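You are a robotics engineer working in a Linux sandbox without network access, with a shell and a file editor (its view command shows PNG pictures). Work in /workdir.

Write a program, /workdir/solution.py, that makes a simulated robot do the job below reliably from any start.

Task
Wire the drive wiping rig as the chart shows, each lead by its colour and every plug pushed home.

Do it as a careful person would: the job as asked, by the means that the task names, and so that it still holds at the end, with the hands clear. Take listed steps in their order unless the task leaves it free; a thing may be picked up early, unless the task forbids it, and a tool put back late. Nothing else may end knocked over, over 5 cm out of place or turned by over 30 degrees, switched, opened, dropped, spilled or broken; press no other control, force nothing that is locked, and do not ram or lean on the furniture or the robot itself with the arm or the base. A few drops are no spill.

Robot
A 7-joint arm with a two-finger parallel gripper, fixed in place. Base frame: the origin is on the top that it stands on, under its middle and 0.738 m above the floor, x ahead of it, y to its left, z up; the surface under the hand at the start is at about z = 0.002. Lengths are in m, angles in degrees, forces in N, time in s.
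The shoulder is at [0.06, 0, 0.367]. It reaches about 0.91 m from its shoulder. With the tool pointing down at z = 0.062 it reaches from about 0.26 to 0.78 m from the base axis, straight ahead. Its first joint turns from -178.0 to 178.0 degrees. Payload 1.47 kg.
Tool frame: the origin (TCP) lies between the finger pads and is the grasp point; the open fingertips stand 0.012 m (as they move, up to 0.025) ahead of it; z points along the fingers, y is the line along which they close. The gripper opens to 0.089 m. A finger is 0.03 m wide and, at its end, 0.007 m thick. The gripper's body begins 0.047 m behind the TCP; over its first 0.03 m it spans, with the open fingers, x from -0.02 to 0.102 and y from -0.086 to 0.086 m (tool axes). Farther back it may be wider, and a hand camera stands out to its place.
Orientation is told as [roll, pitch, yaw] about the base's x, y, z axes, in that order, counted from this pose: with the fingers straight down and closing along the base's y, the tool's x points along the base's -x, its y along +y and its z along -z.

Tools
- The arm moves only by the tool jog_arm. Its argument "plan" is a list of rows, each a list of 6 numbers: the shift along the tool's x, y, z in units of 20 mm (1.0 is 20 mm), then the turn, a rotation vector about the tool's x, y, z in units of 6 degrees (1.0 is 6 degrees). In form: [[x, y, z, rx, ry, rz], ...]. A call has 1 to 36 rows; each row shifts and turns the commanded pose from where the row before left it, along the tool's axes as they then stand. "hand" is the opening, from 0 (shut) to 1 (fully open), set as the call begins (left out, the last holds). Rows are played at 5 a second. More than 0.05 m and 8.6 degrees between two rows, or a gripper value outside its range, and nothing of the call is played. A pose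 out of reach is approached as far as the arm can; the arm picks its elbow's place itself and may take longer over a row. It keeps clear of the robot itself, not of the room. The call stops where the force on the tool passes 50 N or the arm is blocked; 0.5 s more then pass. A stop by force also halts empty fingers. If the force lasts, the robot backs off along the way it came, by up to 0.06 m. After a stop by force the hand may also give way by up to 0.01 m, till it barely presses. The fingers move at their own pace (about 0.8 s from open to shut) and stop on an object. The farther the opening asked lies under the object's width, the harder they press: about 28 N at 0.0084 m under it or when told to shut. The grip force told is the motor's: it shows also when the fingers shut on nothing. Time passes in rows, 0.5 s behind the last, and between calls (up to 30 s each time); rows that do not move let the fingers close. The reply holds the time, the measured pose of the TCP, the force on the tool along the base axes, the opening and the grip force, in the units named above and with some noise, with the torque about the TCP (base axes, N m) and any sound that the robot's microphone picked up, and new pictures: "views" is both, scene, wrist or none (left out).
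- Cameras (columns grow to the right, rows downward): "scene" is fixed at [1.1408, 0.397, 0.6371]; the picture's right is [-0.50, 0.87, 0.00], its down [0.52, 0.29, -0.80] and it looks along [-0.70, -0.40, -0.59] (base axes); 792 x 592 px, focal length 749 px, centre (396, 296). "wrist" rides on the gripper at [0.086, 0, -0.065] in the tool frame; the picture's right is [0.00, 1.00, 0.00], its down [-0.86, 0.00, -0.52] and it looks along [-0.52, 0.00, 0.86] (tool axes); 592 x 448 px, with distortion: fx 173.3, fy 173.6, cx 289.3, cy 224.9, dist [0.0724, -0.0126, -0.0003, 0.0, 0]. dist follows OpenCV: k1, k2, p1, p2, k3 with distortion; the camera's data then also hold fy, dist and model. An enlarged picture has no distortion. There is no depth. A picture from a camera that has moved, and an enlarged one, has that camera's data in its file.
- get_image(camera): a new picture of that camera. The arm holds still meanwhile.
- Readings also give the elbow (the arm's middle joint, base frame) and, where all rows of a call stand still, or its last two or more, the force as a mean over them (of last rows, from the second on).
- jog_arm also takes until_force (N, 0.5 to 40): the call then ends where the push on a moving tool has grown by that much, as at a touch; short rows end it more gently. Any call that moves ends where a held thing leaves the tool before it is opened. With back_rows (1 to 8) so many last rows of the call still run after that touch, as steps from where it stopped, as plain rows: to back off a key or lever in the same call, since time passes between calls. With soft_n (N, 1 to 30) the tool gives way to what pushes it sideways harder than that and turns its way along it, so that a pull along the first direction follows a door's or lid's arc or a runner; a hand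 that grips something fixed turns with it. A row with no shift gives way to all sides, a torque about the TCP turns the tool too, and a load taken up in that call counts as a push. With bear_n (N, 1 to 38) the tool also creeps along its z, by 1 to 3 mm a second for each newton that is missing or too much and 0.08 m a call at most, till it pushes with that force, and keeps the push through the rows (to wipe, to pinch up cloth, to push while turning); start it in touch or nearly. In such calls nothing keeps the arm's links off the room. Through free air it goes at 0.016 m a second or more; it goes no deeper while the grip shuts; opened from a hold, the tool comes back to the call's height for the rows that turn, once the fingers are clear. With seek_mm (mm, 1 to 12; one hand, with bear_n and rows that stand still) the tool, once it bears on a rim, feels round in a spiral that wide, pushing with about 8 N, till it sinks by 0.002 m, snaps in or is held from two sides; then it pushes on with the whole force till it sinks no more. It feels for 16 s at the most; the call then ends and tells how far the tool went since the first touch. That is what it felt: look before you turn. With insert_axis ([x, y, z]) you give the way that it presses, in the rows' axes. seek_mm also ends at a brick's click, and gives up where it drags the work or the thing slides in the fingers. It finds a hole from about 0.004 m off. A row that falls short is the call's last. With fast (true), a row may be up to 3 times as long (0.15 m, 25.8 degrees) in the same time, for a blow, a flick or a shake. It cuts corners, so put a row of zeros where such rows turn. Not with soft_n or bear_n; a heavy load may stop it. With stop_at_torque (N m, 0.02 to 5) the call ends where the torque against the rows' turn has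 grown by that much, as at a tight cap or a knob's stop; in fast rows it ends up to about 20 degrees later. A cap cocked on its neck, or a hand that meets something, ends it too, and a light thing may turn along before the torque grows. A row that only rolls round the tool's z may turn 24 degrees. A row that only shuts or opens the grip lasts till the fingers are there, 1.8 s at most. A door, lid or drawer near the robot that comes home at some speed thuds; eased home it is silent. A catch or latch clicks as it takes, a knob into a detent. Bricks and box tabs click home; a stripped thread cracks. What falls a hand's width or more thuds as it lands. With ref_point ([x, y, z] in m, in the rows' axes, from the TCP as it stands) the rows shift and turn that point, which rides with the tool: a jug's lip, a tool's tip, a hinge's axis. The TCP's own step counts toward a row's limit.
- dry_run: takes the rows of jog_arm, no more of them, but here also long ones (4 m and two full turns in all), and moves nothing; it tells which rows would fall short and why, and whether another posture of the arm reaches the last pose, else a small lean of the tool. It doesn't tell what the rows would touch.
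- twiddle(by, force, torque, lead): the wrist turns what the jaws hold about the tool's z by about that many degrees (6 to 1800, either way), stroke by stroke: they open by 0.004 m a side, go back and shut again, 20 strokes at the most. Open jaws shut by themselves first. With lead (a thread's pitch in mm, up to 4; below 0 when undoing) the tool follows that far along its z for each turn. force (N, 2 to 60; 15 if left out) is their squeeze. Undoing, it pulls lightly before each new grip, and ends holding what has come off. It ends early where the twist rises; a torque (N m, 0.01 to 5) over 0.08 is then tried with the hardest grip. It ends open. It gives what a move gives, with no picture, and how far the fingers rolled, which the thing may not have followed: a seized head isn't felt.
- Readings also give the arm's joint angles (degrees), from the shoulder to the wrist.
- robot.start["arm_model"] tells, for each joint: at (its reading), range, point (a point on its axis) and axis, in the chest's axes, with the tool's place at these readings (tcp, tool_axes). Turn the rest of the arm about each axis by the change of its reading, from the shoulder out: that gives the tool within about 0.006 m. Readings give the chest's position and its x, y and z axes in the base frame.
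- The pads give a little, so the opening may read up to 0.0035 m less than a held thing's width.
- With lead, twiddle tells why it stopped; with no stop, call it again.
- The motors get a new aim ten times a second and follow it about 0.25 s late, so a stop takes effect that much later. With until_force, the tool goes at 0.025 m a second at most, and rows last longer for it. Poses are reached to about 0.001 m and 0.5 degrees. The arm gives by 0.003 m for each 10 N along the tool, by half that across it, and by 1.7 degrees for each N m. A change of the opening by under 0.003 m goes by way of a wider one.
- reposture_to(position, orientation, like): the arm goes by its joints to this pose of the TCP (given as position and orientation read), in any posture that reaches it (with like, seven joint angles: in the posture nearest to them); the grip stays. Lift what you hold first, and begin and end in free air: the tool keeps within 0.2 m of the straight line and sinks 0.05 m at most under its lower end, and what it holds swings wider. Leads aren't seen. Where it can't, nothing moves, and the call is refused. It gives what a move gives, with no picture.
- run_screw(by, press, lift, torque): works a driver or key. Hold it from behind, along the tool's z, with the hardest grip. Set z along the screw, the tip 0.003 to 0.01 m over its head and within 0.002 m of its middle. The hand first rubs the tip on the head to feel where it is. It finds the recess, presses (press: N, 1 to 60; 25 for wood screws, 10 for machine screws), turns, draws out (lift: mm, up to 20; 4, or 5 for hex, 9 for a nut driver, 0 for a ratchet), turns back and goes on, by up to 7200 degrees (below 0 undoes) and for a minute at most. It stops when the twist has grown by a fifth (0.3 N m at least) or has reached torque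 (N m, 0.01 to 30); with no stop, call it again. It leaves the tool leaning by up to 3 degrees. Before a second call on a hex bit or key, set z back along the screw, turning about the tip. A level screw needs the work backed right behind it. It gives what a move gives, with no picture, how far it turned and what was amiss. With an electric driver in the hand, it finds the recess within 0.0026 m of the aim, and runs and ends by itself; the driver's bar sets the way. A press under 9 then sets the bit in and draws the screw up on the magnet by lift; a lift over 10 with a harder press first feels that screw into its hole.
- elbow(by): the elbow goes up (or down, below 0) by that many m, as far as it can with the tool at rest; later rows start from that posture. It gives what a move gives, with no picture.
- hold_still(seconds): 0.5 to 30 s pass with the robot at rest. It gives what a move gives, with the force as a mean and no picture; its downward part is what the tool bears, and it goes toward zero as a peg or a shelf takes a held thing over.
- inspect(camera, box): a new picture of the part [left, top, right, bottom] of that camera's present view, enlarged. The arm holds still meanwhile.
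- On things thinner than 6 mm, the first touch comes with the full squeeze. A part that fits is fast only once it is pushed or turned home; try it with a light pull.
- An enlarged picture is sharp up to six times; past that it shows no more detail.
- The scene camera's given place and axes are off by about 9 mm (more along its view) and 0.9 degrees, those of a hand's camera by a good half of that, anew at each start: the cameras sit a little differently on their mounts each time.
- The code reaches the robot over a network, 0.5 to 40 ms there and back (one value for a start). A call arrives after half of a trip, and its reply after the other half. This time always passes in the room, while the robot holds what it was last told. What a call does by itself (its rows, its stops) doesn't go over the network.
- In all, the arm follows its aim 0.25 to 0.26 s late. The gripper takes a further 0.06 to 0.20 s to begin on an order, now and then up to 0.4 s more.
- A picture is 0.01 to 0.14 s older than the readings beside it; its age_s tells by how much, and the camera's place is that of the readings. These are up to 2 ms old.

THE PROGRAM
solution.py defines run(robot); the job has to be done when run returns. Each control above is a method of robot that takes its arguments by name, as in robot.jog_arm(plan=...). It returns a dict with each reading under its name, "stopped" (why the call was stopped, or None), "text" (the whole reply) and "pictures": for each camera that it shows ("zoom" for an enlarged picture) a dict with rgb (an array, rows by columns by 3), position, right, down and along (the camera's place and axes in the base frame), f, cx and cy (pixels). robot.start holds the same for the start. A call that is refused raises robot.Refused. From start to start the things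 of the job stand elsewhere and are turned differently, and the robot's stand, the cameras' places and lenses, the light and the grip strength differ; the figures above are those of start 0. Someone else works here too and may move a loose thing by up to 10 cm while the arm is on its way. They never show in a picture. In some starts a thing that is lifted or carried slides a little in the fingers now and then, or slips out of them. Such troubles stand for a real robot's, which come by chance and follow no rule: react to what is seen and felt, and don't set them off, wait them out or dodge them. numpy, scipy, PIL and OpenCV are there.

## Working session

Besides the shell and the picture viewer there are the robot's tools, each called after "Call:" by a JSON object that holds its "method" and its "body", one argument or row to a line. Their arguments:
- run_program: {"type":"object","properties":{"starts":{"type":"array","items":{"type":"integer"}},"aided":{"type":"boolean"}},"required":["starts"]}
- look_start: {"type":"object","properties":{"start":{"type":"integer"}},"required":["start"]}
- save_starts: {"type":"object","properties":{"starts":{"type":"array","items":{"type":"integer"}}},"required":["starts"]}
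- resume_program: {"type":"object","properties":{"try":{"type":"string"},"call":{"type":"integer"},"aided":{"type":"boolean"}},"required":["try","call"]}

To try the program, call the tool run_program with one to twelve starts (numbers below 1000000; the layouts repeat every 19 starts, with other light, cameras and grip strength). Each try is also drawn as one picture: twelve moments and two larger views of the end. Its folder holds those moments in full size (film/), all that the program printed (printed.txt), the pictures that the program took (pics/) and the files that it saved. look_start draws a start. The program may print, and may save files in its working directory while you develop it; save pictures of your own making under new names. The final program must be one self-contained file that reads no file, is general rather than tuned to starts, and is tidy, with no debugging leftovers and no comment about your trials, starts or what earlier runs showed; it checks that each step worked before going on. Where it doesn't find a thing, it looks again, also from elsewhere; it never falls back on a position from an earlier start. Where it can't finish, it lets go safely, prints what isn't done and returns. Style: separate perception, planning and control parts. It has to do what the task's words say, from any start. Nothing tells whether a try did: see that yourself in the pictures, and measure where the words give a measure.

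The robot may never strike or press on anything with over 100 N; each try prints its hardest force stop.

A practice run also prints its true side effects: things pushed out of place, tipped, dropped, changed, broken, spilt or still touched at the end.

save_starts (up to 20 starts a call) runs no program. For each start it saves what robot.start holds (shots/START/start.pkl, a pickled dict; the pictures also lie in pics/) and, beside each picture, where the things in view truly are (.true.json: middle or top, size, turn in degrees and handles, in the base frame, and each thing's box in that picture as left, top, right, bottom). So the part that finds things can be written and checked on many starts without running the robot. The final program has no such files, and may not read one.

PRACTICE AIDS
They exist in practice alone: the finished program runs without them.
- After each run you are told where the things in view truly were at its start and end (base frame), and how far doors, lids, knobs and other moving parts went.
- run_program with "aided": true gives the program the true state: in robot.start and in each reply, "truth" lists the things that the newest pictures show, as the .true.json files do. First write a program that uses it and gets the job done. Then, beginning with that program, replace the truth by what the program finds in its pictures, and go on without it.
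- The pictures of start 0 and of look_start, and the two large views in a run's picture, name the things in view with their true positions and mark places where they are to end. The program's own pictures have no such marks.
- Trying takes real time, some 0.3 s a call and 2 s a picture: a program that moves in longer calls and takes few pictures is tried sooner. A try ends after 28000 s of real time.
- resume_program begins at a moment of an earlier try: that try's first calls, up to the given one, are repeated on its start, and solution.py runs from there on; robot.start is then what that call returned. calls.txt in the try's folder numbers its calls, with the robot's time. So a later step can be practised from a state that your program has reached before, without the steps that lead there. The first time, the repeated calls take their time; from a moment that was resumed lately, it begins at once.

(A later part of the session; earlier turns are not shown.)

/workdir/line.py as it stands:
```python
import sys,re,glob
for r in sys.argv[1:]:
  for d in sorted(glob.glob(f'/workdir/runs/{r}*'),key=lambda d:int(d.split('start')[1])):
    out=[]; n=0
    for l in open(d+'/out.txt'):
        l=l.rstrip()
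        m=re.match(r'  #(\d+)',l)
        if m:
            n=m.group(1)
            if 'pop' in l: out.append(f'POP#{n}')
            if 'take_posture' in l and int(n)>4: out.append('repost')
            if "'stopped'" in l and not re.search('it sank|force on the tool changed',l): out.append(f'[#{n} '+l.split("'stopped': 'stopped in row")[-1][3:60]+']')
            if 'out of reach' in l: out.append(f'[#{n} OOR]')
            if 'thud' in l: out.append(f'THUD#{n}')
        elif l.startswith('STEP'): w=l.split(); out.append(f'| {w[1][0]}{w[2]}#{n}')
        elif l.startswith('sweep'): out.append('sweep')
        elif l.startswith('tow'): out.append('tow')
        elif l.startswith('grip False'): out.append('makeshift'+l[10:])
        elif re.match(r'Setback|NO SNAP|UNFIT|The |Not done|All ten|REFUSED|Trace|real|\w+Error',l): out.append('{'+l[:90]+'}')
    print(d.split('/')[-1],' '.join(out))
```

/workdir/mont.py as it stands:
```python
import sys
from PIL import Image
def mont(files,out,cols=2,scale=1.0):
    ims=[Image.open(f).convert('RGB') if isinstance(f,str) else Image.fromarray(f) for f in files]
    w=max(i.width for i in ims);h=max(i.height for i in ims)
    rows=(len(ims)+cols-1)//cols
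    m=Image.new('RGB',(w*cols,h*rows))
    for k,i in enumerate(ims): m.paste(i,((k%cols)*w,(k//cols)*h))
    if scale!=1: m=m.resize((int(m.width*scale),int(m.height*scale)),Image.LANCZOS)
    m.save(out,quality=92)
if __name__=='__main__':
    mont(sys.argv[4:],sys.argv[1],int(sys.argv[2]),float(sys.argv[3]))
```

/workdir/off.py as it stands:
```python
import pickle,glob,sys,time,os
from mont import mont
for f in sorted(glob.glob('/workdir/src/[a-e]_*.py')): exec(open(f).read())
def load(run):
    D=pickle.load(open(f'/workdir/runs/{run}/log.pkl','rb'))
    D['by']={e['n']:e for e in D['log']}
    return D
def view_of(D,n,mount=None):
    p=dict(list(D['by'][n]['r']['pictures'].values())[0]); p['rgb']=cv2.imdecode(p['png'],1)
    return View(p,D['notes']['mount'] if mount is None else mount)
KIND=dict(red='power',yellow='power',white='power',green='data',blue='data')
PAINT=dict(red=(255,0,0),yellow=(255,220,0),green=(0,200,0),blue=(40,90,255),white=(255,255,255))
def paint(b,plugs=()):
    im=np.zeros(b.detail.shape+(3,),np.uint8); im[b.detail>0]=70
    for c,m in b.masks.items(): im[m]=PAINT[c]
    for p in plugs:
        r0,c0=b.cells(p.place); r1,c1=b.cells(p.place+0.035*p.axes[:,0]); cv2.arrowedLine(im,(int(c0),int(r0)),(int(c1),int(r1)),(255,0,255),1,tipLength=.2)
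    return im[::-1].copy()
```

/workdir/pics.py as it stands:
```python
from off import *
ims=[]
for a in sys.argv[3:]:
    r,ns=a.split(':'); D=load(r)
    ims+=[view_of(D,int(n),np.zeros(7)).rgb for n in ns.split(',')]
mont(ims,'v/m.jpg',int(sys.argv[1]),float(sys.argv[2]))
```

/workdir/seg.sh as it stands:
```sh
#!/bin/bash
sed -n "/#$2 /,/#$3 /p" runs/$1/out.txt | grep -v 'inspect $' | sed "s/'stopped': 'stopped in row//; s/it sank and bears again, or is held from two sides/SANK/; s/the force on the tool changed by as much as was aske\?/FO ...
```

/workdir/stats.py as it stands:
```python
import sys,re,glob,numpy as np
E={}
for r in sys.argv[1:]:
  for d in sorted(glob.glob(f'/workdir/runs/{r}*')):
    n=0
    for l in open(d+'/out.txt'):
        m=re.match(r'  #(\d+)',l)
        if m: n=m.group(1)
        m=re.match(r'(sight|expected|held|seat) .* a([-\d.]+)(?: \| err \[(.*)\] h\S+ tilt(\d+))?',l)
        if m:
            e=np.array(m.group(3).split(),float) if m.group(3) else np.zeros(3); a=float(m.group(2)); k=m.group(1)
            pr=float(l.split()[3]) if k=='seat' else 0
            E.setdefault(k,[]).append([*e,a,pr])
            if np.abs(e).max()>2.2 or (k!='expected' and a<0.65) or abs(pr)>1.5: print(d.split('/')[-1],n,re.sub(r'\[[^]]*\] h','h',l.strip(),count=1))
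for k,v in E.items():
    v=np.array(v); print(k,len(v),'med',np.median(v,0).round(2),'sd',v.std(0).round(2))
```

Call:
{"method": "run_program", "body": {
  "starts": [1001,2002,3003,4004,5005,6006,7007,8008,9009,10010,11011,12012],
  "aided": true
}}

```text
start 1001: the program ran to its end; ended at 445 s after 261 calls; force stops 0; side effects: none; picture: runs/012_start1001/film.png
truly, at the start (base frame, m): green data lead middle [0.617, -0.368, 0.003]; green lead plug middle [0.554, -0.485, 0.01], turned 135.0 degrees; green lead plug middle [0.5, -0.432, 0.01], turned 135.0 degrees; yellow power lead middle [0.485, -0.406, 0.005]; yellow lead plug middle [0.43, -0.527, 0.01], turned 139.0 degrees; yellow lead plug middle [0.372, -0.477, 0.01], turned 139.0 degrees; red power lead middle [0.377, -0.283, 0.005]; red lead plug middle [0.352, -0.414, 0.01], turned 152.0 degrees; red lead plug middle [0.284, -0.378, 0.01], turned 152.0 degrees; blue data lead middle [0.31, -0.207, 0.005]; blue lead plug middle [0.261, -0.331, 0.01], turned 142.0 degrees; blue lead plug middle [0.202, -0.285, 0.01], turned 142.0 degrees; white power lead middle [0.257, -0.117, 0.005]; white lead plug middle [0.189, -0.232, 0.01], turned 133.0 degrees; white lead plug middle [0.138, -0.177, 0.01], turned 133.0 degrees
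truly, at the end (base frame, m): green data lead middle [0.472, -0.443, 0.017]; green lead plug middle [0.426, -0.569, 0.038], turned 135.0 degrees; green lead plug middle [0.376, -0.519, 0.038], turned 135.0 degrees; yellow power lead middle [0.429, -0.425, 0.023]; yellow lead plug middle [0.456, -0.6, 0.038], turned 136.0 degrees; yellow lead plug middle [0.253, -0.396, 0.038], turned 135.0 degrees; red power lead middle [0.397, -0.366, 0.018]; red lead plug middle [0.323, -0.466, 0.038], turned 133.0 degrees; red lead plug middle [0.28, -0.423, 0.038], turned 135.0 degrees; blue data lead middle [0.342, -0.324, 0.021]; blue lead plug middle [0.349, -0.492, 0.039], turned 136.0 degrees; blue lead plug middle [0.177, -0.32, 0.038], turned 134.0 degrees; white power lead middle [0.282, -0.253, 0.015]; white lead plug middle [0.227, -0.369, 0.037], turned 133.0 degrees; white lead plug middle [0.145, -0.289, 0.038], turned 135.0 degrees; wiring chart middle [0.13, -0.648, 0.135], turned 133.0 degrees
truly, parts that move: parts box left lid wing turns from 90 (shut) to 0 (open) degrees: 0 at the start, 0 to 0 on the way, 0 at the end; parts box right lid wing turns from 90 (shut) to 0 (open) degrees: 0 at the start, 0 to 0 on the way, 0 at the end

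start 2002: the program ran to its end; ended at 363 s after 218 calls; force stops 0; side effects: none; picture: runs/012_start2002/film.png
truly, at the start (base frame, m): green data lead middle [0.637, -0.359, 0.0]; green lead plug middle [0.578, -0.489, 0.01], turned 145.0 degrees; green lead plug middle [0.533, -0.421, 0.01], turned 144.0 degrees; yellow power lead middle [0.573, -0.417, 0.005]; yellow lead plug middle [0.462, -0.493, 0.01], turned 107.0 degrees; yellow lead plug middle [0.441, -0.42, 0.01], turned 110.0 degrees; red power lead middle [0.462, -0.372, 0.005]; red lead plug middle [0.405, -0.492, 0.01], turned 138.0 degrees; red lead plug middle [0.348, -0.441, 0.01], turned 138.0 degrees; blue data lead middle [0.449, -0.221, 0.004]; blue lead plug middle [0.393, -0.342, 0.01], turned 139.0 degrees; blue lead plug middle [0.336, -0.292, 0.01], turned 139.0 degrees; white power lead middle [0.338, -0.116, 0.004]; white lead plug middle [0.232, -0.196, 0.01], turned 110.0 degrees; white lead plug middle [0.205, -0.125, 0.01], turned 110.0 degrees; wiring chart middle [0.108, -0.636, 0.135], turned 136.0 degrees
truly, at the end (base frame, m): green data lead middle [0.49, -0.456, 0.019]; green lead plug middle [0.426, -0.569, 0.038], turned 135.0 degrees; green lead plug middle [0.376, -0.519, 0.038], turned 136.0 degrees; yellow power lead middle [0.428, -0.424, 0.023]; yellow lead plug middle [0.456, -0.6, 0.038], turned 135.0 degrees; yellow lead plug middle [0.253, -0.396, 0.038], turned 135.0 degrees; red power lead middle [0.402, -0.373, 0.017]; red lead plug middle [0.322, -0.466, 0.038], turned 135.0 degrees; red lead plug middle [0.28, -0.423, 0.038], turned 135.0 degrees; blue data lead middle [0.346, -0.329, 0.019]; blue lead plug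 middle [0.349, -0.492, 0.038], turned 135.0 degrees; blue lead plug middle [0.177, -0.32, 0.038], turned 134.0 degrees; white power lead middle [0.27, -0.236, 0.018]; white lead plug middle [0.226, -0.369, 0.038], turned 135.0 degrees; white lead plug middle [0.145, -0.289, 0.038], turned 135.0 degrees; wiring chart middle [0.108, -0.636, 0.135], turned 136.0 degrees
truly, parts that move: parts box left lid wing turns from 90 (shut) to 0 (open) degrees: 0 at the start, 0 to 0 on the way, 0 at the end; parts box right lid wing turns from 90 (shut) to 0 (open) degrees: 0 at the start, 0 to 0 on the way, 0 at the end

start 3003: the program ran to its end; ended at 557 s after 343 calls; force stops 0; side effects: none; picture: runs/012_start3003/film.png
truly, at the start (base frame, m): green data lead middle [0.573, -0.549, 0.005]; green lead plug middle [0.525, -0.673, 0.009], turned 142.0 degrees; green lead plug middle [0.464, -0.626, 0.01], turned 142.0 degrees; yellow power lead middle [0.51, -0.323, 0.005]; yellow lead plug middle [0.456, -0.445, 0.01], turned 140.0 degrees; yellow lead plug middle [0.398, -0.396, 0.01], turned 140.0 degrees; red power lead middle [0.461, -0.228, 0.005]; red lead plug middle [0.378, -0.332, 0.01], turned 125.0 degrees; red lead plug middle [0.334, -0.269, 0.01], turned 125.0 degrees; blue data lead middle [0.332, -0.099, 0.007]; blue lead plug middle [0.305, -0.227, 0.01], turned 150.0 degrees; blue lead plug middle [0.239, -0.189, 0.01], turned 150.0 degrees; white power lead middle [0.418, -0.054, -0.002]; white lead plug middle [0.333, -0.156, 0.01], turned 124.0 degrees; white lead plug middle [0.291, -0.093, 0.01], turned 124.0 degrees
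truly, at the end (base frame, m): green data lead middle [0.48, -0.376, 0.019]; green lead plug middle [0.426, -0.498, 0.038], turned 136.0 degrees; green lead plug middle [0.376, -0.449, 0.038], turned 135.0 degrees; yellow power lead middle [0.429, -0.352, 0.022]; yellow lead plug middle [0.456, -0.528, 0.038], turned 139.0 degrees; yellow lead plug middle [0.253, -0.326, 0.038], turned 134.0 degrees; red power lead middle [0.382, -0.279, 0.017]; red lead plug middle [0.322, -0.395, 0.038], turned 135.0 degrees; red lead plug middle [0.28, -0.352, 0.038], turned 136.0 degrees; blue data lead middle [0.334, -0.243, 0.021]; blue lead plug middle [0.348, -0.417, 0.038], turned 149.0 degrees; blue lead plug middle [0.178, -0.25, 0.038], turned 129.0 degrees; white power lead middle [0.27, -0.165, 0.019]; white lead plug middle [0.226, -0.299, 0.038], turned 136.0 degrees; white lead plug middle [0.145, -0.218, 0.038], turned 135.0 degrees; wiring chart middle [0.063, -0.521, 0.135], turned 137.0 degrees
truly, parts that move: parts box lid flap turns from 90 (shut) to 0 (open) degrees: 0 at the start, 0 to 0 on the way, 0 at the end

start 4004: the program ran to its end; ended at 416 s after 241 calls; force stops 0; side effects: none; picture: runs/012_start4004/film.png
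truly, at the start (base frame, m): green data lead middle [0.777, -0.015, 0.005]; green lead plug middle [0.882, -0.097, 0.01], turned -144.0 degrees; green lead plug middle [0.82, -0.141, 0.01], turned -144.0 degrees; yellow power lead middle [0.643, 0.067, 0.006]; yellow lead plug middle [0.693, -0.055, 0.01], turned -173.0 degrees; yellow lead plug middle [0.617, -0.063, 0.01], turned -176.0 degrees; red power lead middle [0.544, 0.085, 0.006]; red lead plug middle [0.562, -0.046, 0.01], turned 176.0 degrees; red lead plug middle [0.487, -0.036, 0.01], turned 172.0 degrees; blue data lead middle [0.336, 0.11, 0.005]; blue lead plug middle [0.434, 0.021, 0.01], turned -149.0 degrees; blue lead plug middle [0.369, -0.018, 0.01], turned -149.0 degrees; white power lead middle [0.236, 0.163, 0.005]; white lead plug middle [0.298, 0.047, 0.01], turned -173.0 degrees; white lead plug middle [0.215, 0.028, 0.01], turned -175.0 degrees
truly, at the end (base frame, m): green data lead middle [0.646, 0.012, 0.019]; green lead plug middle [0.633, -0.101, 0.038], turned -180.0 degrees; green lead plug middle [0.703, -0.101, 0.038], turned -179.0 degrees; yellow power lead middle [0.604, 0.002, 0.02]; yellow lead plug middle [0.747, -0.102, 0.038], turned -180.0 degrees; yellow lead plug middle [0.459, -0.101, 0.039], turned 180.0 degrees; red power lead middle [0.53, 0.024, 0.018]; red lead plug middle [0.557, -0.102, 0.038], turned -180.0 degrees; red lead plug middle [0.497, -0.102, 0.038], turned -180.0 degrees; blue data lead middle [0.472, 0.012, 0.021]; blue lead plug middle [0.595, -0.101, 0.038], turned -179.0 degrees; blue lead plug middle [0.351, -0.101, 0.038], turned 180.0 degrees; white power lead middle [0.366, 0.024, 0.019]; white lead plug middle [0.421, -0.102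, 0.038], turned -179.0 degrees; white lead plug middle [0.307, -0.102, 0.038], turned -180.0 degrees; wiring chart middle [0.52, -0.366, 0.135], turned -177.0 degrees

start 5005: the program ran to its end; ended at 461 s after 262 calls; force stops 0; side effects: none; picture: runs/012_start5005/film.png
truly, at the start (base frame, m): green data lead middle [0.752, 0.025, 0.005]; green lead plug middle [0.858, -0.056, 0.009], turned -144.0 degrees; green lead plug middle [0.796, -0.1, 0.01], turned -144.0 degrees; yellow power lead middle [0.643, 0.149, 0.005]; yellow lead plug middle [0.642, 0.016, 0.01], turned 163.0 degrees; yellow lead plug middle [0.57, 0.038, 0.01], turned 163.0 degrees; red power lead middle [0.507, 0.154, 0.005]; red lead plug middle [0.522, 0.022, 0.01], turned 170.0 degrees; red lead plug middle [0.447, 0.035, 0.01], turned 170.0 degrees; blue data lead middle [0.32, 0.165, 0.005]; blue lead plug middle [0.372, 0.071, 0.01], turned -143.0 degrees; blue lead plug middle [0.311, 0.026, 0.01], turned -143.0 degrees; white power lead middle [0.253, 0.233, 0.002]; white lead plug middle [0.263, 0.101, 0.01], turned 168.0 degrees; white lead plug middle [0.189, 0.116, 0.01], turned 168.0 degrees
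truly, at the end (base frame, m): green data lead middle [0.619, 0.074, 0.018]; green lead plug middle [0.653, -0.051, 0.038], turned 179.0 degrees; green lead plug middle [0.583, -0.051, 0.037], turned 180.0 degrees; yellow power lead middle [0.554, 0.053, 0.023]; yellow lead plug middle [0.697, -0.052, 0.038], turned -179.0 degrees; yellow lead plug middle [0.409, -0.052, 0.038], turned -180.0 degrees; red power lead middle [0.468, 0.073, 0.015]; red lead plug middle [0.507, -0.052, 0.038], turned -179.0 degrees; red lead plug middle [0.447, -0.051, 0.037], turned -180.0 degrees; blue data lead middle [0.436, 0.059, 0.019]; blue lead plug middle [0.545, -0.051, 0.037], turned -179.0 degrees; blue lead plug middle [0.301, -0.051, 0.038], turned 180.0 degrees; white power lead middle [0.316, 0.074, 0.019]; white lead plug middle [0.371, -0.052, 0.038], turned -180.0 degrees; white lead plug middle [0.257, -0.052, 0.038], turned -179.0 degrees; wiring chart middle [0.441, -0.317, 0.135], turned 177.0 degrees
truly, parts that move: parts box lid flap turns from 90 (shut) to 0 (open) degrees: 0 at the start, 0 to 0 on the way, 0 at the end

start 6006: the program ran to its end; ended at 400 s after 242 calls; force stops 0; side effects: none; picture: runs/012_start6006/film.png
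truly, at the start (base frame, m): green data lead middle [0.753, 0.137, 0.005]; green lead plug middle [0.819, 0.021, 0.01], turned -166.0 degrees; green lead plug middle [0.745, 0.004, 0.01], turned -173.0 degrees; yellow power lead middle [0.648, 0.177, 0.005]; yellow lead plug middle [0.669, 0.055, 0.01], turned 173.0 degrees; yellow lead plug middle [0.604, 0.045, 0.01], turned 172.0 degrees; red power lead middle [0.453, 0.136, 0.005]; red lead plug middle [0.547, 0.042, 0.01], turned -152.0 degrees; red lead plug middle [0.481, 0.006, 0.01], turned -152.0 degrees; blue data lead middle [0.456, 0.218, 0.004]; blue lead plug middle [0.53, 0.107, 0.01], turned -163.0 degrees; blue lead plug middle [0.457, 0.085, 0.01], turned -164.0 degrees; white power lead middle [0.241, 0.138, 0.005]; white lead plug middle [0.292, 0.015, 0.01], turned -174.0 degrees; white lead plug middle [0.217, 0.007, 0.01], turned -174.0 degrees; parts box lid flap middle [0.06, 0.052, 0.002], turned to 0.0 degrees (shut 90.0, open 0.0)
truly, at the end (base frame, m): green data lead middle [0.666, 0.074, 0.019]; green lead plug middle [0.703, -0.051, 0.038], turned 180.0 degrees; green lead plug middle [0.633, -0.051, 0.038], turned 180.0 degrees; yellow power lead middle [0.604, 0.053, 0.024]; yellow lead plug middle [0.747, -0.052, 0.038], turned -180.0 degrees; yellow lead plug middle [0.459, -0.052, 0.038], turned -180.0 degrees; red power lead middle [0.527, 0.074, 0.017]; red lead plug middle [0.557, -0.052, 0.038], turned -180.0 degrees; red lead plug middle [0.497, -0.052, 0.038], turned -179.0 degrees; blue data lead middle [0.473, 0.062, 0.022]; blue lead plug middle [0.595, -0.051, 0.038], turned -179.0 degrees; blue lead plug middle [0.351, -0.051, 0.038], turned 179.0 degrees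; white power lead middle [0.365, 0.074, 0.018]; white lead plug middle [0.421, -0.052, 0.038], turned -180.0 degrees; white lead plug middle [0.307, -0.052, 0.038], turned -180.0 degrees; wiring chart middle [0.547, -0.305, 0.135], turned -180.0 degrees
truly, parts that move: parts box lid flap turns from 90 (shut) to 0 (open) degrees: 0 at the start, 0 to 0 on the way, 0 at the end

start 7007: the program ran to its end; ended at 395 s after 225 calls; force stops 0; side effects: none; picture: runs/012_start7007/film.png
truly, at the start (base frame, m): green data lead middle [0.462, 0.526, 0.004]; green lead plug middle [0.592, 0.534, 0.01], turned -100.0 degrees; green lead plug middle [0.579, 0.459, 0.01], turned -101.0 degrees; yellow power lead middle [0.425, 0.46, 0.007]; yellow lead plug middle [0.552, 0.419, 0.01], turned -123.0 degrees; yellow lead plug middle [0.508, 0.357, 0.01], turned -124.0 degrees; red power lead middle [0.453, 0.385, 0.007]; red lead plug middle [0.569, 0.319, 0.01], turned -137.0 degrees; red lead plug middle [0.514, 0.267, 0.01], turned -136.0 degrees; blue data lead middle [0.332, 0.416, 0.006]; blue lead plug middle [0.421, 0.318, 0.01], turned -151.0 degrees; blue lead plug middle [0.354, 0.284, 0.01], turned -154.0 degrees; white power lead middle [0.137, 0.173, 0.005]; white lead plug middle [0.263, 0.128, 0.01], turned -126.0 degrees; white lead plug middle [0.218, 0.067, 0.01], turned -126.0 degrees
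truly, at the end (base frame, m): green data lead middle [0.504, 0.344, 0.027]; green lead plug middle [0.638, 0.354, 0.038], turned -130.0 degrees; green lead plug middle [0.588, 0.305, 0.038], turned -128.0 degrees; yellow power lead middle [0.489, 0.346, 0.021]; yellow lead plug middle [0.671, 0.385, 0.038], turned -134.0 degrees; yellow lead plug middle [0.467, 0.182, 0.039], turned -136.0 degrees; red power lead middle [0.412, 0.283, 0.018]; red lead plug middle [0.536, 0.251, 0.038], turned -135.0 degrees; red lead plug middle [0.494, 0.209, 0.038], turned -135.0 degrees; blue data lead middle [0.392, 0.266, 0.022]; blue lead plug middle [0.563, 0.278, 0.038], turned -134.0 degrees; blue lead plug middle [0.391, 0.106, 0.038], turned -135.0 degrees; white power lead middle [0.315, 0.207, 0.019]; white lead plug middle [0.44, 0.155, 0.038], turned -135.0 degrees; white lead plug middle [0.36, 0.074, 0.038], turned -135.0 degrees; wiring chart middle [0.702, 0.031, 0.135], turned -134.0 degrees
truly, parts that move: parts box lid flap turns from 90 (shut) to 0 (open) degrees: 0 at the start, 0 to 0 on the way, 0 at the end

start 8008: the program ran to its end; ended at 429 s after 262 calls; force stops 0; side effects: none; picture: runs/012_start8008/film.png
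truly, at the start (base frame, m): green data lead middle [0.809, 0.008, 0.005]; green lead plug middle [0.838, -0.122, 0.01], turned 176.0 degrees; green lead plug middle [0.762, -0.117, 0.01], turned 176.0 degrees; yellow power lead middle [0.657, 0.022, 0.005]; yellow lead plug middle [0.724, -0.093, 0.01], turned -166.0 degrees; yellow lead plug middle [0.65, -0.111, 0.01], turned -166.0 degrees; red power lead middle [0.537, 0.052, 0.005]; red lead plug middle [0.599, -0.066, 0.01], turned -169.0 degrees; red lead plug middle [0.525, -0.081, 0.01], turned -169.0 degrees; blue data lead middle [0.427, 0.108, 0.004]; blue lead plug middle [0.457, -0.022, 0.01], turned 177.0 degrees; blue lead plug middle [0.382, -0.017, 0.01], turned 177.0 degrees; white power lead middle [0.236, 0.04, 0.005]; white lead plug middle [0.265, -0.09, 0.01], turned 176.0 degrees; white lead plug middle [0.189, -0.085, 0.01], turned 176.0 degrees
truly, at the end (base frame, m): green data lead middle [0.66, -0.026, 0.02]; green lead plug middle [0.703, -0.151, 0.039], turned -180.0 degrees; green lead plug middle [0.633, -0.151, 0.038], turned -180.0 degrees; yellow power lead middle [0.602, -0.048, 0.022]; yellow lead plug middle [0.747, -0.152, 0.038], turned -180.0 degrees; yellow lead plug middle [0.459, -0.151, 0.039], turned 180.0 degrees; red power lead middle [0.521, -0.027, 0.017]; red lead plug middle [0.557, -0.151, 0.039], turned -179.0 degrees; red lead plug middle [0.497, -0.152, 0.038], turned -180.0 degrees; blue data lead middle [0.471, -0.038, 0.021]; blue lead plug middle [0.595, -0.151, 0.039], turned -179.0 degrees; blue lead plug middle [0.352, -0.151, 0.038], turned 179.0 degrees; white power lead middle [0.367, -0.026, 0.019]; white lead plug middle [0.421, -0.152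, 0.038], turned -180.0 degrees; white lead plug middle [0.307, -0.152, 0.038], turned -180.0 degrees
truly, parts that move: parts box lid flap turns from 90 (shut) to 0 (open) degrees: 0 at the start, 0 to 0 on the way, 0 at the end

start 9009: the program ran to its end; ended at 423 s after 242 calls; force stops 0; side effects: none; picture: runs/012_start9009/film.png
truly, at the start (base frame, m): green data lead middle [0.783, 0.113, 0.005]; green lead plug middle [0.831, -0.011, 0.01], turned -176.0 degrees; green lead plug middle [0.755, -0.016, 0.01], turned -176.0 degrees; yellow power lead middle [0.665, 0.144, 0.005]; yellow lead plug middle [0.668, 0.011, 0.01], turned 165.0 degrees; yellow lead plug middle [0.595, 0.031, 0.01], turned 165.0 degrees; red power lead middle [0.451, 0.165, 0.005]; red lead plug middle [0.546, 0.072, 0.01], turned -151.0 degrees; red lead plug middle [0.48, 0.035, 0.01], turned -151.0 degrees; blue data lead middle [0.324, 0.109, 0.005]; blue lead plug middle [0.352, -0.021, 0.01], turned 176.0 degrees; blue lead plug middle [0.276, -0.016, 0.01], turned 174.0 degrees; white power lead middle [0.274, 0.183, 0.006]; white lead plug middle [0.265, 0.052, 0.01], turned 156.0 degrees; white lead plug middle [0.193, 0.076, 0.01], turned 160.0 degrees
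truly, at the end (base frame, m): green data lead middle [0.604, 0.073, 0.019]; green lead plug middle [0.653, -0.051, 0.038], turned -180.0 degrees; green lead plug middle [0.583, -0.051, 0.038], turned -180.0 degrees; yellow power lead middle [0.554, 0.053, 0.023]; yellow lead plug middle [0.697, -0.052, 0.038], turned -179.0 degrees; yellow lead plug middle [0.409, -0.052, 0.038], turned -180.0 degrees; red power lead middle [0.486, 0.073, 0.017]; red lead plug middle [0.507, -0.052, 0.038], turned -180.0 degrees; red lead plug middle [0.447, -0.052, 0.038], turned -179.0 degrees; blue data lead middle [0.422, 0.062, 0.021]; blue lead plug middle [0.545, -0.051, 0.038], turned -179.0 degrees; blue lead plug middle [0.301, -0.051, 0.038], turned 180.0 degrees; white power lead middle [0.319, 0.074, 0.019]; white lead plug middle [0.371, -0.052, 0.038], turned -180.0 degrees; white lead plug middle [0.257, -0.052, 0.038], turned -180.0 degrees

start 10010: the program ran to its end; ended at 439 s after 257 calls; force stops 0; side effects: none; picture: runs/012_start10010/film.png
truly, at the start (base frame, m): green data lead middle [0.793, 0.107, 0.005]; green lead plug middle [0.842, -0.017, 0.01], turned -175.0 degrees; green lead plug middle [0.766, -0.024, 0.01], turned -175.0 degrees; yellow power lead middle [0.669, 0.077, 0.005]; yellow lead plug middle [0.694, -0.054, 0.01], turned 174.0 degrees; yellow lead plug middle [0.618, -0.046, 0.01], turned 174.0 degrees; red power lead middle [0.519, 0.125, 0.005]; red lead plug middle [0.565, -0.001, 0.01], turned -176.0 degrees; red lead plug middle [0.489, -0.005, 0.01], turned -176.0 degrees; blue data lead middle [0.382, 0.073, 0.005]; blue lead plug middle [0.432, -0.05, 0.01], turned -175.0 degrees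; blue lead plug middle [0.356, -0.057, 0.01], turned -174.0 degrees; white power lead middle [0.343, 0.064, 0.006]; white lead plug middle [0.307, -0.068, 0.01], turned 151.0 degrees; white lead plug middle [0.245, -0.021, 0.01], turned 149.0 degrees
truly, at the end (base frame, m): green data lead middle [0.65, 0.022, 0.021]; green lead plug middle [0.703, -0.101, 0.038], turned -180.0 degrees; green lead plug middle [0.633, -0.101, 0.038], turned -180.0 degrees; yellow power lead middle [0.609, -0.003, 0.021]; yellow lead plug middle [0.747, -0.102, 0.038], turned -180.0 degrees; yellow lead plug middle [0.459, -0.102, 0.038], turned 179.0 degrees; red power lead middle [0.532, 0.023, 0.016]; red lead plug middle [0.557, -0.102, 0.038], turned -180.0 degrees; red lead plug middle [0.497, -0.102, 0.038], turned -180.0 degrees; blue data lead middle [0.484, 0.003, 0.019]; blue lead plug middle [0.595, -0.101, 0.038], turned -179.0 degrees; blue lead plug middle [0.351, -0.101, 0.038], turned 179.0 degrees; white power lead middle [0.389, 0.017, 0.019]; white lead plug middle [0.421, -0.102, 0.038], turned -180.0 degrees; white lead plug middle [0.307, -0.102, 0.038], turned -180.0 degrees; wiring chart middle [0.493, -0.357, 0.135], turned 180.0 degrees

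start 11011: the program ran to its end; ended at 374 s after 219 calls; force stops 0; side effects: none; picture: runs/012_start11011/film.png
truly, at the start (base frame, m): green data lead middle [0.673, 0.206, 0.005]; green lead plug middle [0.752, 0.095, 0.01], turned -159.0 degrees; green lead plug middle [0.691, 0.083, 0.01], turned -150.0 degrees; yellow power lead middle [0.61, 0.12, 0.006]; yellow lead plug middle [0.684, 0.011, 0.01], turned -161.0 degrees; yellow lead plug middle [0.611, -0.014, 0.01], turned -163.0 degrees; red power lead middle [0.45, 0.108, 0.009]; red lead plug middle [0.55, 0.025, 0.01], turned -146.0 degrees; red lead plug middle [0.488, -0.018, 0.01], turned -146.0 degrees; blue data lead middle [0.426, 0.187, 0.005]; blue lead plug middle [0.416, 0.054, 0.01], turned 159.0 degrees; blue lead plug middle [0.346, 0.081, 0.01], turned 160.0 degrees; white power lead middle [0.3, 0.128, 0.005]; white lead plug middle [0.315, -0.004, 0.01], turned 172.0 degrees; white lead plug middle [0.24, 0.01, 0.01], turned 169.0 degrees; wiring chart middle [0.461, -0.316, 0.135], turned -176.0 degrees
truly, at the end (base frame, m): green data lead middle [0.623, 0.048, 0.025]; green lead plug middle [0.703, -0.051, 0.038], turned -179.0 degrees; green lead plug middle [0.633, -0.051, 0.038], turned -180.0 degrees; yellow power lead middle [0.604, 0.053, 0.024]; yellow lead plug middle [0.747, -0.052, 0.038], turned -179.0 degrees; yellow lead plug middle [0.459, -0.052, 0.038], turned 180.0 degrees; red power lead middle [0.526, 0.072, 0.019]; red lead plug middle [0.557, -0.052, 0.038], turned -180.0 degrees; red lead plug middle [0.497, -0.052, 0.038], turned -180.0 degrees; blue data lead middle [0.472, 0.062, 0.023]; blue lead plug middle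 [0.595, -0.051, 0.038], turned -179.0 degrees; blue lead plug middle [0.351, -0.051, 0.038], turned 180.0 degrees; white power lead middle [0.367, 0.074, 0.019]; white lead plug middle [0.421, -0.052, 0.038], turned -179.0 degrees; white lead plug middle [0.307, -0.052, 0.038], turned -180.0 degrees; wiring chart middle [0.461, -0.316, 0.135], turned -176.0 degrees
truly, parts that move: parts box lid flap turns from 90 (shut) to 0 (open) degrees: 0 at the start, 0 to 0 on the way, 0 at the end

start 12012: the program ran to its end; ended at 363 s after 214 calls; force stops 0; side effects: none; picture: runs/012_start12012/film.png
truly, at the start (base frame, m): green data lead middle [0.775, 0.115, 0.004]; green lead plug middle [0.816, -0.012, 0.01], turned -179.0 degrees; green lead plug middle [0.74, -0.014, 0.01], turned -179.0 degrees; yellow power lead middle [0.671, 0.028, 0.005]; yellow lead plug middle [0.679, -0.104, 0.01], turned 167.0 degrees; yellow lead plug middle [0.605, -0.087, 0.01], turned 167.0 degrees; red power lead middle [0.492, 0.062, 0.005]; red lead plug middle [0.546, -0.048, 0.01], turned -157.0 degrees; red lead plug middle [0.476, -0.078, 0.01], turned -157.0 degrees; blue data lead middle [0.372, 0.131, 0.003]; blue lead plug middle [0.447, 0.003, 0.01], turned -162.0 degrees; blue lead plug middle [0.353, 0.012, 0.01], turned -164.0 degrees; white power lead middle [0.29, 0.046, 0.005]; white lead plug middle [0.287, -0.087, 0.01], turned 161.0 degrees; white lead plug middle [0.215, -0.063, 0.01], turned 161.0 degrees
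truly, at the end (base frame, m): green data lead middle [0.66, -0.026, 0.021]; green lead plug middle [0.703, -0.151, 0.039], turned -180.0 degrees; green lead plug middle [0.633, -0.151, 0.038], turned -180.0 degrees; yellow power lead middle [0.603, -0.047, 0.022]; yellow lead plug middle [0.747, -0.152, 0.038], turned -180.0 degrees; yellow lead plug middle [0.459, -0.152, 0.038], turned -180.0 degrees; red power lead middle [0.549, -0.029, 0.017]; red lead plug middle [0.557, -0.152, 0.038], turned -180.0 degrees; red lead plug middle [0.497, -0.152, 0.038], turned -179.0 degrees; blue data lead middle [0.472, -0.038, 0.02]; blue lead plug middle [0.595, -0.151, 0.038], turned -180.0 degrees; blue lead plug middle [0.351, -0.151, 0.038], turned 180.0 degrees; white power lead middle [0.369, -0.026, 0.019]; white lead plug middle [0.421, -0.152, 0.038], turned -180.0 degrees; white lead plug middle [0.307, -0.152, 0.038], turned -180.0 degrees
truly, parts that move: parts box lid flap turns from 90 (shut) to 0 (open) degrees: 0 at the start, 0 to 0 on the way, 0 at the end
```

```bash
cd /workdir && python3 line.py 012 && python3 stats.py 012 | grep -v "a0.00 |" | tail -40; grep "^seat" runs/012_start3003/out.txt | tail -10; grep "^seat" runs/012_start7007/out.txt | tail -10; ls runs/012_start3003/film
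```

```text
012_start1001 | b1#21 | r4#40 | r5#59 | w0#80 tow repost | w0#98 sweep | w2#119 sweep | y9#140 | g8#158 sweep | g7#180 | y3#200 tow | b6#214 sweep | y3#236 sweep {All ten plugs are home.} {real time 855}
012_start2002 | r4#20 | r5#41 | g7#60 | g8#78 sweep | w0#98 | w2#117 sweep | b6#138 sweep | b1#158 | y3#176 sweep | y9#196 {All ten plugs are home.} {real time 700}
012_start3003 | r4#20 | r5#38 | b1#57 | y9#77 | y3#95 | b6#113 | w2#131 sweep {Setback: something lies under the fingers beside the white plug.} | g8#145 tow | g7#160 sweep | g8#181 | w0#199 tow {Setback: the white cable is caught or has slipped.} | w2#217 tow {Setback: the white cable is caught or has slipped.} | w0#235 tow {Setback: the white cable is caught or has slipped.} | w2#253 sweep {Setback: something lies under the fingers beside the white plug.} | w0#267 tow | w0#283 sweep repost | w2#307 sweep {Setback: the white plug has moved.} | w2#318 sweep {All ten plugs are home.} {real time 1096}
012_start4004 | r4#20 | r5#41 | w2#60 sweep | w0#82 repost | b1#104 | y9#123 | y3#141 | b6#159 sweep | g8#179 tow | g7#194 sweep | g8#215 sweep {All ten plugs are home.} {real time 817}
012_start5005 | r4#21 | r5#41 | g7#62 | w2#81 sweep | w0#103 | g8#123 makeshift 18.1 repost | b1#141 | b6#161 sweep {Setback: something lies under the fingers beside the blue plug.} | b6#175 sweep | g8#197 | y9#217 sweep | y3#238 sweep {All ten plugs are home.} {real time 854}
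012_start6006 | g7#21 | g8#39 makeshift 18.9 | g8#54 | w2#72 | w0#91 | b6#110 sweep | b1#132 sweep | r5#153 sweep | r4#175 | y9#195 | y3#214 sweep {All ten plugs are home.} {real time 764}
012_start7007 | r4#21 | r5#40 | w2#58 | w0#78 | b6#97 | b1#117 sweep | g8#139 | g7#160 sweep | y9#181 | y3#200 sweep {All ten plugs are home.} {real time 794}
012_start8008 | r4#21 | r5#41 | w2#60 | w0#78 tow | w0#92 | b1#112 | b6#133 sweep | y3#156 | g7#176 repost | y9#201 | g8#222 tow | g8#237 {All ten plugs are home.} {real time 766}
012_start9009 | r5#21 | r4#40 | g7#58 | g8#76 makeshift 18.6 | g8#91 | y9#109 sweep | y3#130 sweep | b1#151 | b6#169 | w2#188 | w0#206 tow | w0#220 {All ten plugs are home.} {real time 781}
012_start10010 | r5#21 | r4#40 | y9#59 | g8#80 tow | b1#95 | y3#113 | g7#131 sweep | g8#154 | b6#175 | w2#197 makeshift 15.0 repost | w2#216 | w0#234 {All ten plugs are home.} {real time 827}
012_start11011 | r5#21 | r4#39 | w2#58 | w0#77 repost | b1#100 | y9#118 | y3#136 | b6#154 sweep | g8#176 | g7#194 sweep {All ten plugs are home.} {real time 712}
012_start12012 | r4#21 | r5#40 | b1#60 sweep | y9#80 | y3#98 | b6#116 | g7#136 | g8#154 | w2#172 | w0#192 {All ten plugs are home.} {real time 627}
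012_start1001 227 held blue h-135 pitch2.5 a0.94 | err [ 2.3  0.5 -2. ] h225.0 tilt90
012_start1001 255 seat 2 proud 1.6 white h-137 pitch0.7 a0.97 | err [-0.9 -0.5  0.6] h223.0 tilt92
012_start10010 144 held green h-90 pitch0.5 a0.82 | err [ 2.3  0.3 -2. ] h-90.0 tilt94
012_start12012 72 held blue h-90 pitch3.1 a0.45 | err [-2.1 -0.   2.4] h-90.0 tilt90
012_start12012 183 held white h-90 pitch0.2 a0.69 | err [ 2.3 -0.5 -1.8] h-90.0 tilt90
012_start3003 313 sight white h-113 pitch-0.0 a0.24 | err [-15.  -16.3  -0.4] h-86.0 tilt90
012_start3003 339 seat 6 proud 2.0 blue h-119 pitch2.6 a0.58 | err [0.5 2.2 0.2] h239.0 tilt90
012_start5005 167 sight blue h-56 pitch-0.0 a0.57 | err [ 2.6  0.5 -2.2] h-53.0 tilt90
012_start7007 88 held white h-45 pitch0.5 a0.68 | err [ 2.7 -0.3 -2. ] h-45.0 tilt91
012_start7007 173 held green h-45 pitch1.1 a0.63 | err [ 2.5  0.5 -1.1] h-45.0 tilt101
012_start8008 52 held red h-90 pitch2.9 a0.99 | err [ 2.4  0.3 -1.6] h270.0 tilt90
sight 260 med [ 0.   0.  -0.4  1.   0. ] sd [1.08 1.16 0.38 0.07 0.  ]
expected 120 med [0.   0.   0.05 0.   0.  ] sd [0.7  0.33 0.71 0.   0.  ]
held 120 med [ 0.6   0.1  -0.3   0.93  0.  ] sd [0.87 0.5  0.83 0.08 0.  ]
seat 120 med [-0.1   0.    0.15  0.95 -0.1 ] sd [0.42 0.54 0.48 0.05 0.36]
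seat 0 proud -0.0 white [ 148.8 -214.8   38.1] h-134 pitch0.5 a0.92 | err [0.1 0.5 0.1] h225.0 tilt90
seat 1 proud 1.0 blue [ 182.3 -246.8   38.1] h-140 pitch0.1 a1.00 | err [-0.8  0.3  0.2] h219.0 tilt91
seat 2 proud 0.1 white [ 229.4 -295.1   38.1] h-135 pitch0.5 a0.97 | err [-0.2 -0.3  0.2] h226.0 tilt90
seat 3 proud -0.2 yellow [ 256.6 -322.7   38.1] h-135 pitch0.5 a0.94 | err [0.1 0.2 0.1] h224.0 tilt90
seat 4 proud -0.1 red [ 283.2 -349.1   38.2] h-134 pitch0.4 a0.93 | err [0.7 0.3 0.2] h226.0 tilt90
seat 5 proud -0.1 red [ 325.7 -391.4   38.1] h-135 pitch0.2 a0.94 | err [-0.2  0.   0.1] h225.0 tilt90
seat 6 proud 2.0 blue [ 351.8 -414.5   38. ] h-119 pitch2.6 a0.58 | err [0.5 2.2 0.2] h239.0 tilt90
seat 7 proud -0.3 green [ 379.7 -445.5   38.1] h-134 pitch0.5 a0.95 | err [-0.6  0.2  0.1] h225.0 tilt90
seat 8 proud -0.2 green [ 429.  -494.6   38.1] h-134 pitch-0.1 a1.00 | err [-0.1 -0.3  0.1] h226.0 tilt90
seat 9 proud 0.3 yellow [ 459.5 -524.2   38. ] h-131 pitch0.7 a0.89 | err [-0.2  0.2  0.1] h229.0 tilt90
seat 0 proud -0.3 white [355.9  77.5  38. ] h-44 pitch0.7 a0.90 | err [-0.4 -0.3  0. ] h-45.0 tilt89
seat 1 proud -0.2 blue [387.1 108.9  38. ] h-45 pitch0.2 a1.00 | err [-0.3 -0.7  0. ] h-45.0 tilt90
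seat 2 proud -0.2 white [436.6 158.3  37.9] h-45 pitch0.9 a0.97 | err [ 0.2 -0.1 -0. ] h-45.0 tilt90
seat 3 proud 0.2 yellow [463.3 185.5  37.9] h-44 pitch0.5 a0.97 | err [-0.1 -0.1 -1. ] h-46.0 tilt88
seat 4 proud 0.0 red [490.3 212.2  38. ] h-44 pitch0.6 a0.96 | err [ 0.1 -0.3  0.1] h-45.0 tilt90
seat 5 proud 0.4 red [532.3 254.8  37.9] h-45 pitch0.4 a0.92 | err [-0.3  0.1 -0.1] h-45.0 tilt91
seat 6 proud 0.1 blue [559.1 281.1  37.9] h-44 pitch0.9 a0.95 | err [-0.5 -0.5  0. ] h-44.0 tilt90
seat 7 proud 0.9 green [584.4 307.6  38. ] h-38 pitch0.4 a0.95 | err [ 0.  -0.2 -0. ] h-38.0 tilt90
seat 8 proud 0.6 green [634.5 357.2  37.9] h-41 pitch0.3 a1.00 | err [-0.2  0.2 -0. ] h-40.0 tilt90
seat 9 proud -0.2 yellow [667.3 388.9  38. ] h-44 pitch0.9 a0.89 | err [-0.4  0.2  0.1] h-44.0 tilt90
00_0s.png
01_33s.png
02_59s.png
03_86s.png
04_110s.png
05_143s.png
06_188s.png
07_244s.png
08_306s.png
09_380s.png
10_471s.png
11_557s.png
```

View /workdir/runs/012_start3003/film.png

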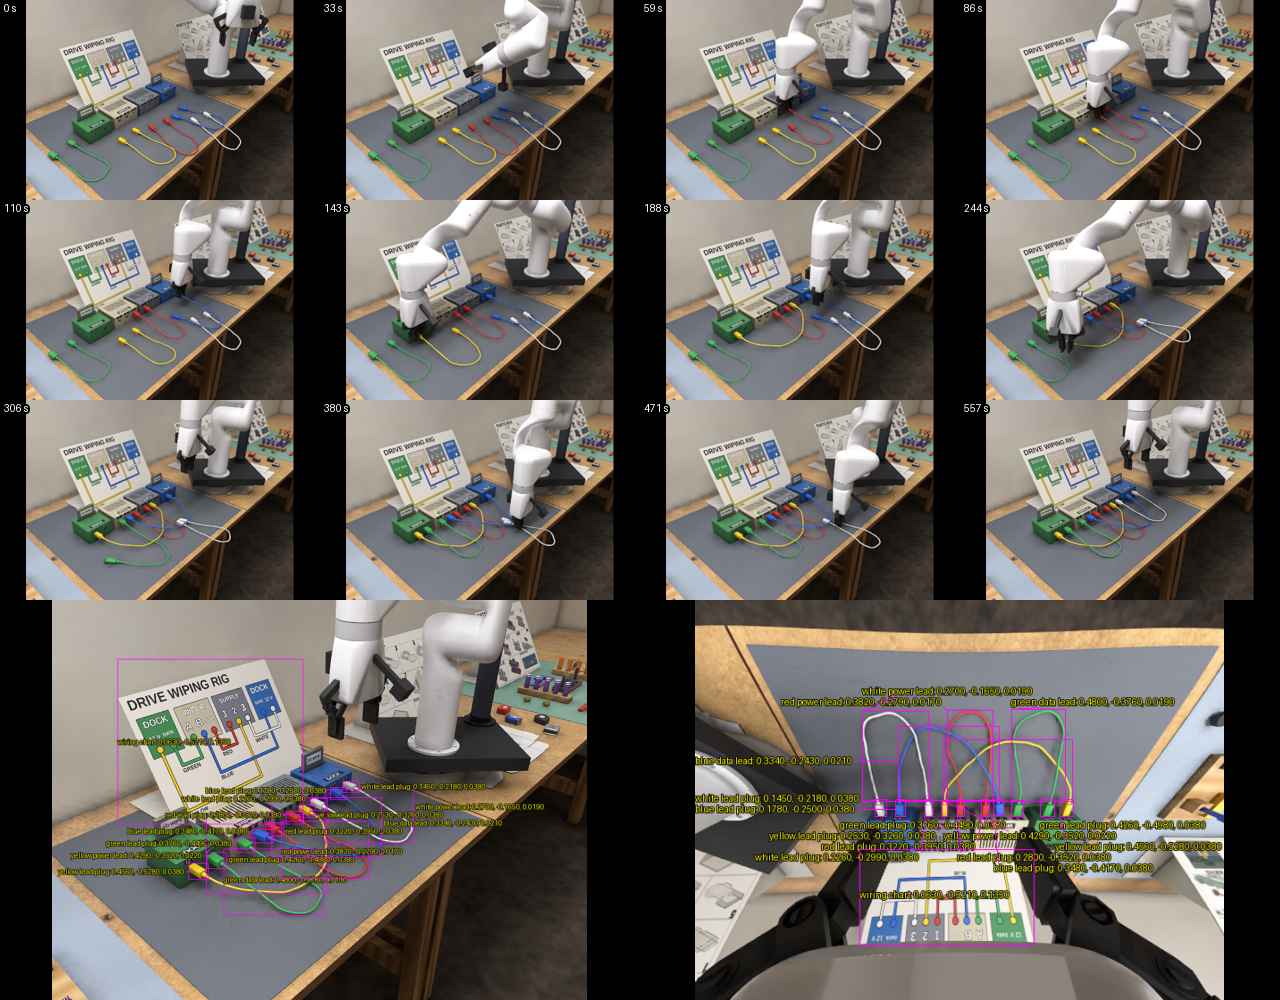

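```bash
cd /workdir && ./seg.sh 012_start3003 131 143 | cut -c1-170; ./seg.sh 012_start3003 199 216 | cut -c1-170; grep -n "FORCE\|force on the tool" runs/012_start3003/out.txt | cut -c1-150; python3 pics.py 4 0.55 012_start3003:133,137,201,219,237,255,259,339; python3 -c "
from mont import mont; import cv2
mont([cv2.imread(f'runs/012_start3003/map_{n:03d}.png')[:,:,::-1] for n in (113,131,199,217,235,253)],'v/m2.jpg',3,0.5)"
```

```text
 costs [('g', 7, (0.07)), ('g', 8, (0.05)), ('w', 0, (0.06)), ('w', 2, (0.05))]
STEP white 2 [-75. 162. 10.] phi 6.0
 #132 travel/pick_up t224 p[ 357. -210.1 102.9] o[0.1, -0.2, -129.2] F[-0.2 -0.4 0.1] g24.9 
sight white [ 338.2 -199.4 9.6] h-111 pitch0.0 a0.87 | err [-0.1 0.5 -0.4] h249.0 tilt90
sweep [20. 0. 0.]
 #134 travel/come_down t226 p[ 338.4 -198.1 78.6] o[-0.2, 0.2, -110.6] F[ 0.4 0.3 -0.3] g0.0 
 #135 come_down/pick_up t230 p[ 346.3 -179.5 44. ] o[-0.2, 0.1, -110.7] F[-0.2 0.7 0.7] g0.0 
 #136 come_down/pick_up t231 p[ 346.3 -179.4 43.9] o[-0.2, 0.1, -110.7] F[ 0. -0. 0.] g19.9 
sight white [ 338.4 -199.5 9.6] h-111 pitch0.0 a0.93 | err [-0. 0.6 -0.4] h249.0 tilt90
 #138 settle/grasp t232 p[ 345.4 -179.8 43.8] o[0.3, -0.1, -111.0] F[-0.8 0.7 0. ] g19.9 
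 #139 grasp/pick_up t233 p[ 345.9 -179.8 42. ] o[0.3, -0.1, -111.0] F[-0.2 -0.1 0.6] g19.9 { 3: FORCE'}
 #140 grasp/pick_up t234 p[ 346. -179.8 43. ] o[0.3, -0.1, -111.0] F[-0.8 -0.2 -0.3] g19.9 
Setback: something lies under the fingers beside the white plug.
 #141 rise/recover t235 p[ 345.4 -178.7 88.1] o[0.4, -0.1, -111.0] F[ 0.6 -0.6 0.1] g19.9 
 #142 travel/survey t237 p[ 290.7 -188.8 236. ] o[-0.3, -0.2, -134.8] F[-0.3 0.1 -0.4] g29.8 
 costs [('w', 0, (0.06)), ('w', 2, (0.2))]
STEP white 0 [-98. 160. 10.] phi 22.0
 #200 travel/pick_up t343 p[ 339.5 -197. 103.1] o[0.1, -0.2, -113.1] F[-0.1 0.4 -0.2] g24.6 
sight white [ 354.2 -211.7 9.6] h-131 pitch0.0 a0.90 | err [-0.3 -0.4 -0.4] h229.0 tilt90
tow [-117. 206. 27.] [25. 43. 0.]
 #202 travel/tow t345 p[ 355.4 -152.5 102.6] o[0.0, 0.1, -105.5] F[ 1. -0.3 0.4] g14.1 
 #204 travel/tow t347 p[ 355.5 -153.9 45.8] o[0.0, 0.2, -106.1] F[-0.7 -0.2 -0.5] g14.1 
 #205 tow/wire t349 p[ 355.3 -153.5 30.6] o[0.0, 0.2, -106.1] F[-0.1 0. 0.6] g14.1 
 #206 tow/wire t351 p[ 355.5 -153.4 27.1] o[0.0, 0.1, -106.5] F[-0.4 -0.9 1.9] g14.1 { 8: FORCE'}
 #207 tow/wire t352 p[ 355.4 -153.4 27. ] o[0.0, 0.2, -106.5] F[-0.1 -0. 0.2] g3.4 
 #208 tow/wire t353 p[ 355. -153. 34.6] o[0.0, 0.2, -106.5] F[-0.6 0. 0. ] g3.4 
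 #209 tow/wire t355 p[ 366.8 -133. 34.9] o[-0.2, -0.3, -106.7] F[-1.7 -2.2 -0.1] g3.4 { 9: FORCE'}
Setback: the white cable is caught or has slipped.
 #210 recover/wire_all t356 p[ 367. -133.7 35.8] o[-0.2, -0.3, -106.7] F[-1.8 -2.1 -0.4] g3.4 
 #211 recover/wire_all t357 p[ 366.5 -133.9 29.3] o[-0.2, -0.3, -106.7] F[-2. -1.7 0.5] g3.4 
 #212 let_go/recover t358 p[ 366.9 -133.1 29.4] o[-0.2, -0.3, -106.3] F[-0.7 -0.9 0.3] g8.4 
 #213 rise/let_go t359 p[ 366.2 -132.2 88.1] o[-0.1, -0.3, -106.2] F[ 0.5 -0.2 0.6] g8.4 
 #214 travel/survey t361 p[ 289.6 -188.5 236.7] o[0.2, 0.3, -134.9] F[ 0. 0.2 -0.1] g30.4 
 #216 travel/survey t364 p[ 502.4 -401.1 235.3] o[-0.1, 0.2, -134.9] F[ 0.4 0.3 -0.2] g30.4 
199:  #139 grasp/pick_up t233 p[ 345.9 -179.8   42. ] o[0.3, -0.1, -111.0] F[-0.2 -0.1  0.6] g19.9 j0,-100 {'stopped': 'stopped in row 3: the force on
214:  #150 tow/wire t249 p[ 587.  -476.5   29.5] o[0.0, 10.0, 175.5] F[-0.1  0.2  1.1] g14.1 j-6,-49 {'stopped': 'stopped in row 7: the force on the t
291:  #206 tow/wire t351 p[ 355.5 -153.4   27.1] o[0.0, 0.1, -106.5] F[-0.4 -0.9  1.9] g14.1 j-1,-113 {'stopped': 'stopped in row 8: the force on the 
294:  #209 tow/wire t355 p[ 366.8 -133.    34.9] o[-0.2, -0.3, -106.7] F[-1.7 -2.2 -0.1] g3.4 j-4,-108 {'stopped': 'stopped in row 9: the force on the
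314:  #224 tow/wire t375 p[ 385.2 -173.6   27.2] o[0.1, -0.1, -131.1] F[ 0.2 -0.8 -0.2] g14.5 j-6,-92 {'stopped': 'stopped in row 7: the force on the 
317:  #227 tow/wire t380 p[ 388.6 -143.3   34.9] o[-0.2, -0.1, -131.5] F[-1.  -1.5 -0.1] g3.3 j-6,-87 {'stopped': 'stopped in row 10: the force on the
337:  #242 tow/wire t401 p[ 389.4 -146.    27.2] o[0.0, 0.1, -136.6] F[-0.5  0.2 -0.6] g14.1 j-8,-89 {'stopped': 'stopped in row 7: the force on the t
340:  #245 tow/wire t405 p[ 383.9 -125.4   34.7] o[0.0, -0.1, -136.7] F[-1.5 -3.1 -0.5] g3.2 j-8,-86 {'stopped': 'stopped in row 8: the force on the t
362:  #261 grasp/pick_up t427 p[ 356.5 -169.8   42.1] o[-0.2, -0.1, -130.4] F[0.6 0.2 0.9] g20.0 j-16,-109 {'stopped': 'stopped in row 3: the force on
380:  #274 tow/wire t446 p[ 356.  -120.7   27.4] o[0.0, -0.1, -111.2] F[-0.1  0.   0.5] g14.5 j-8,-129 {'stopped': 'stopped in row 7: the force on the
```

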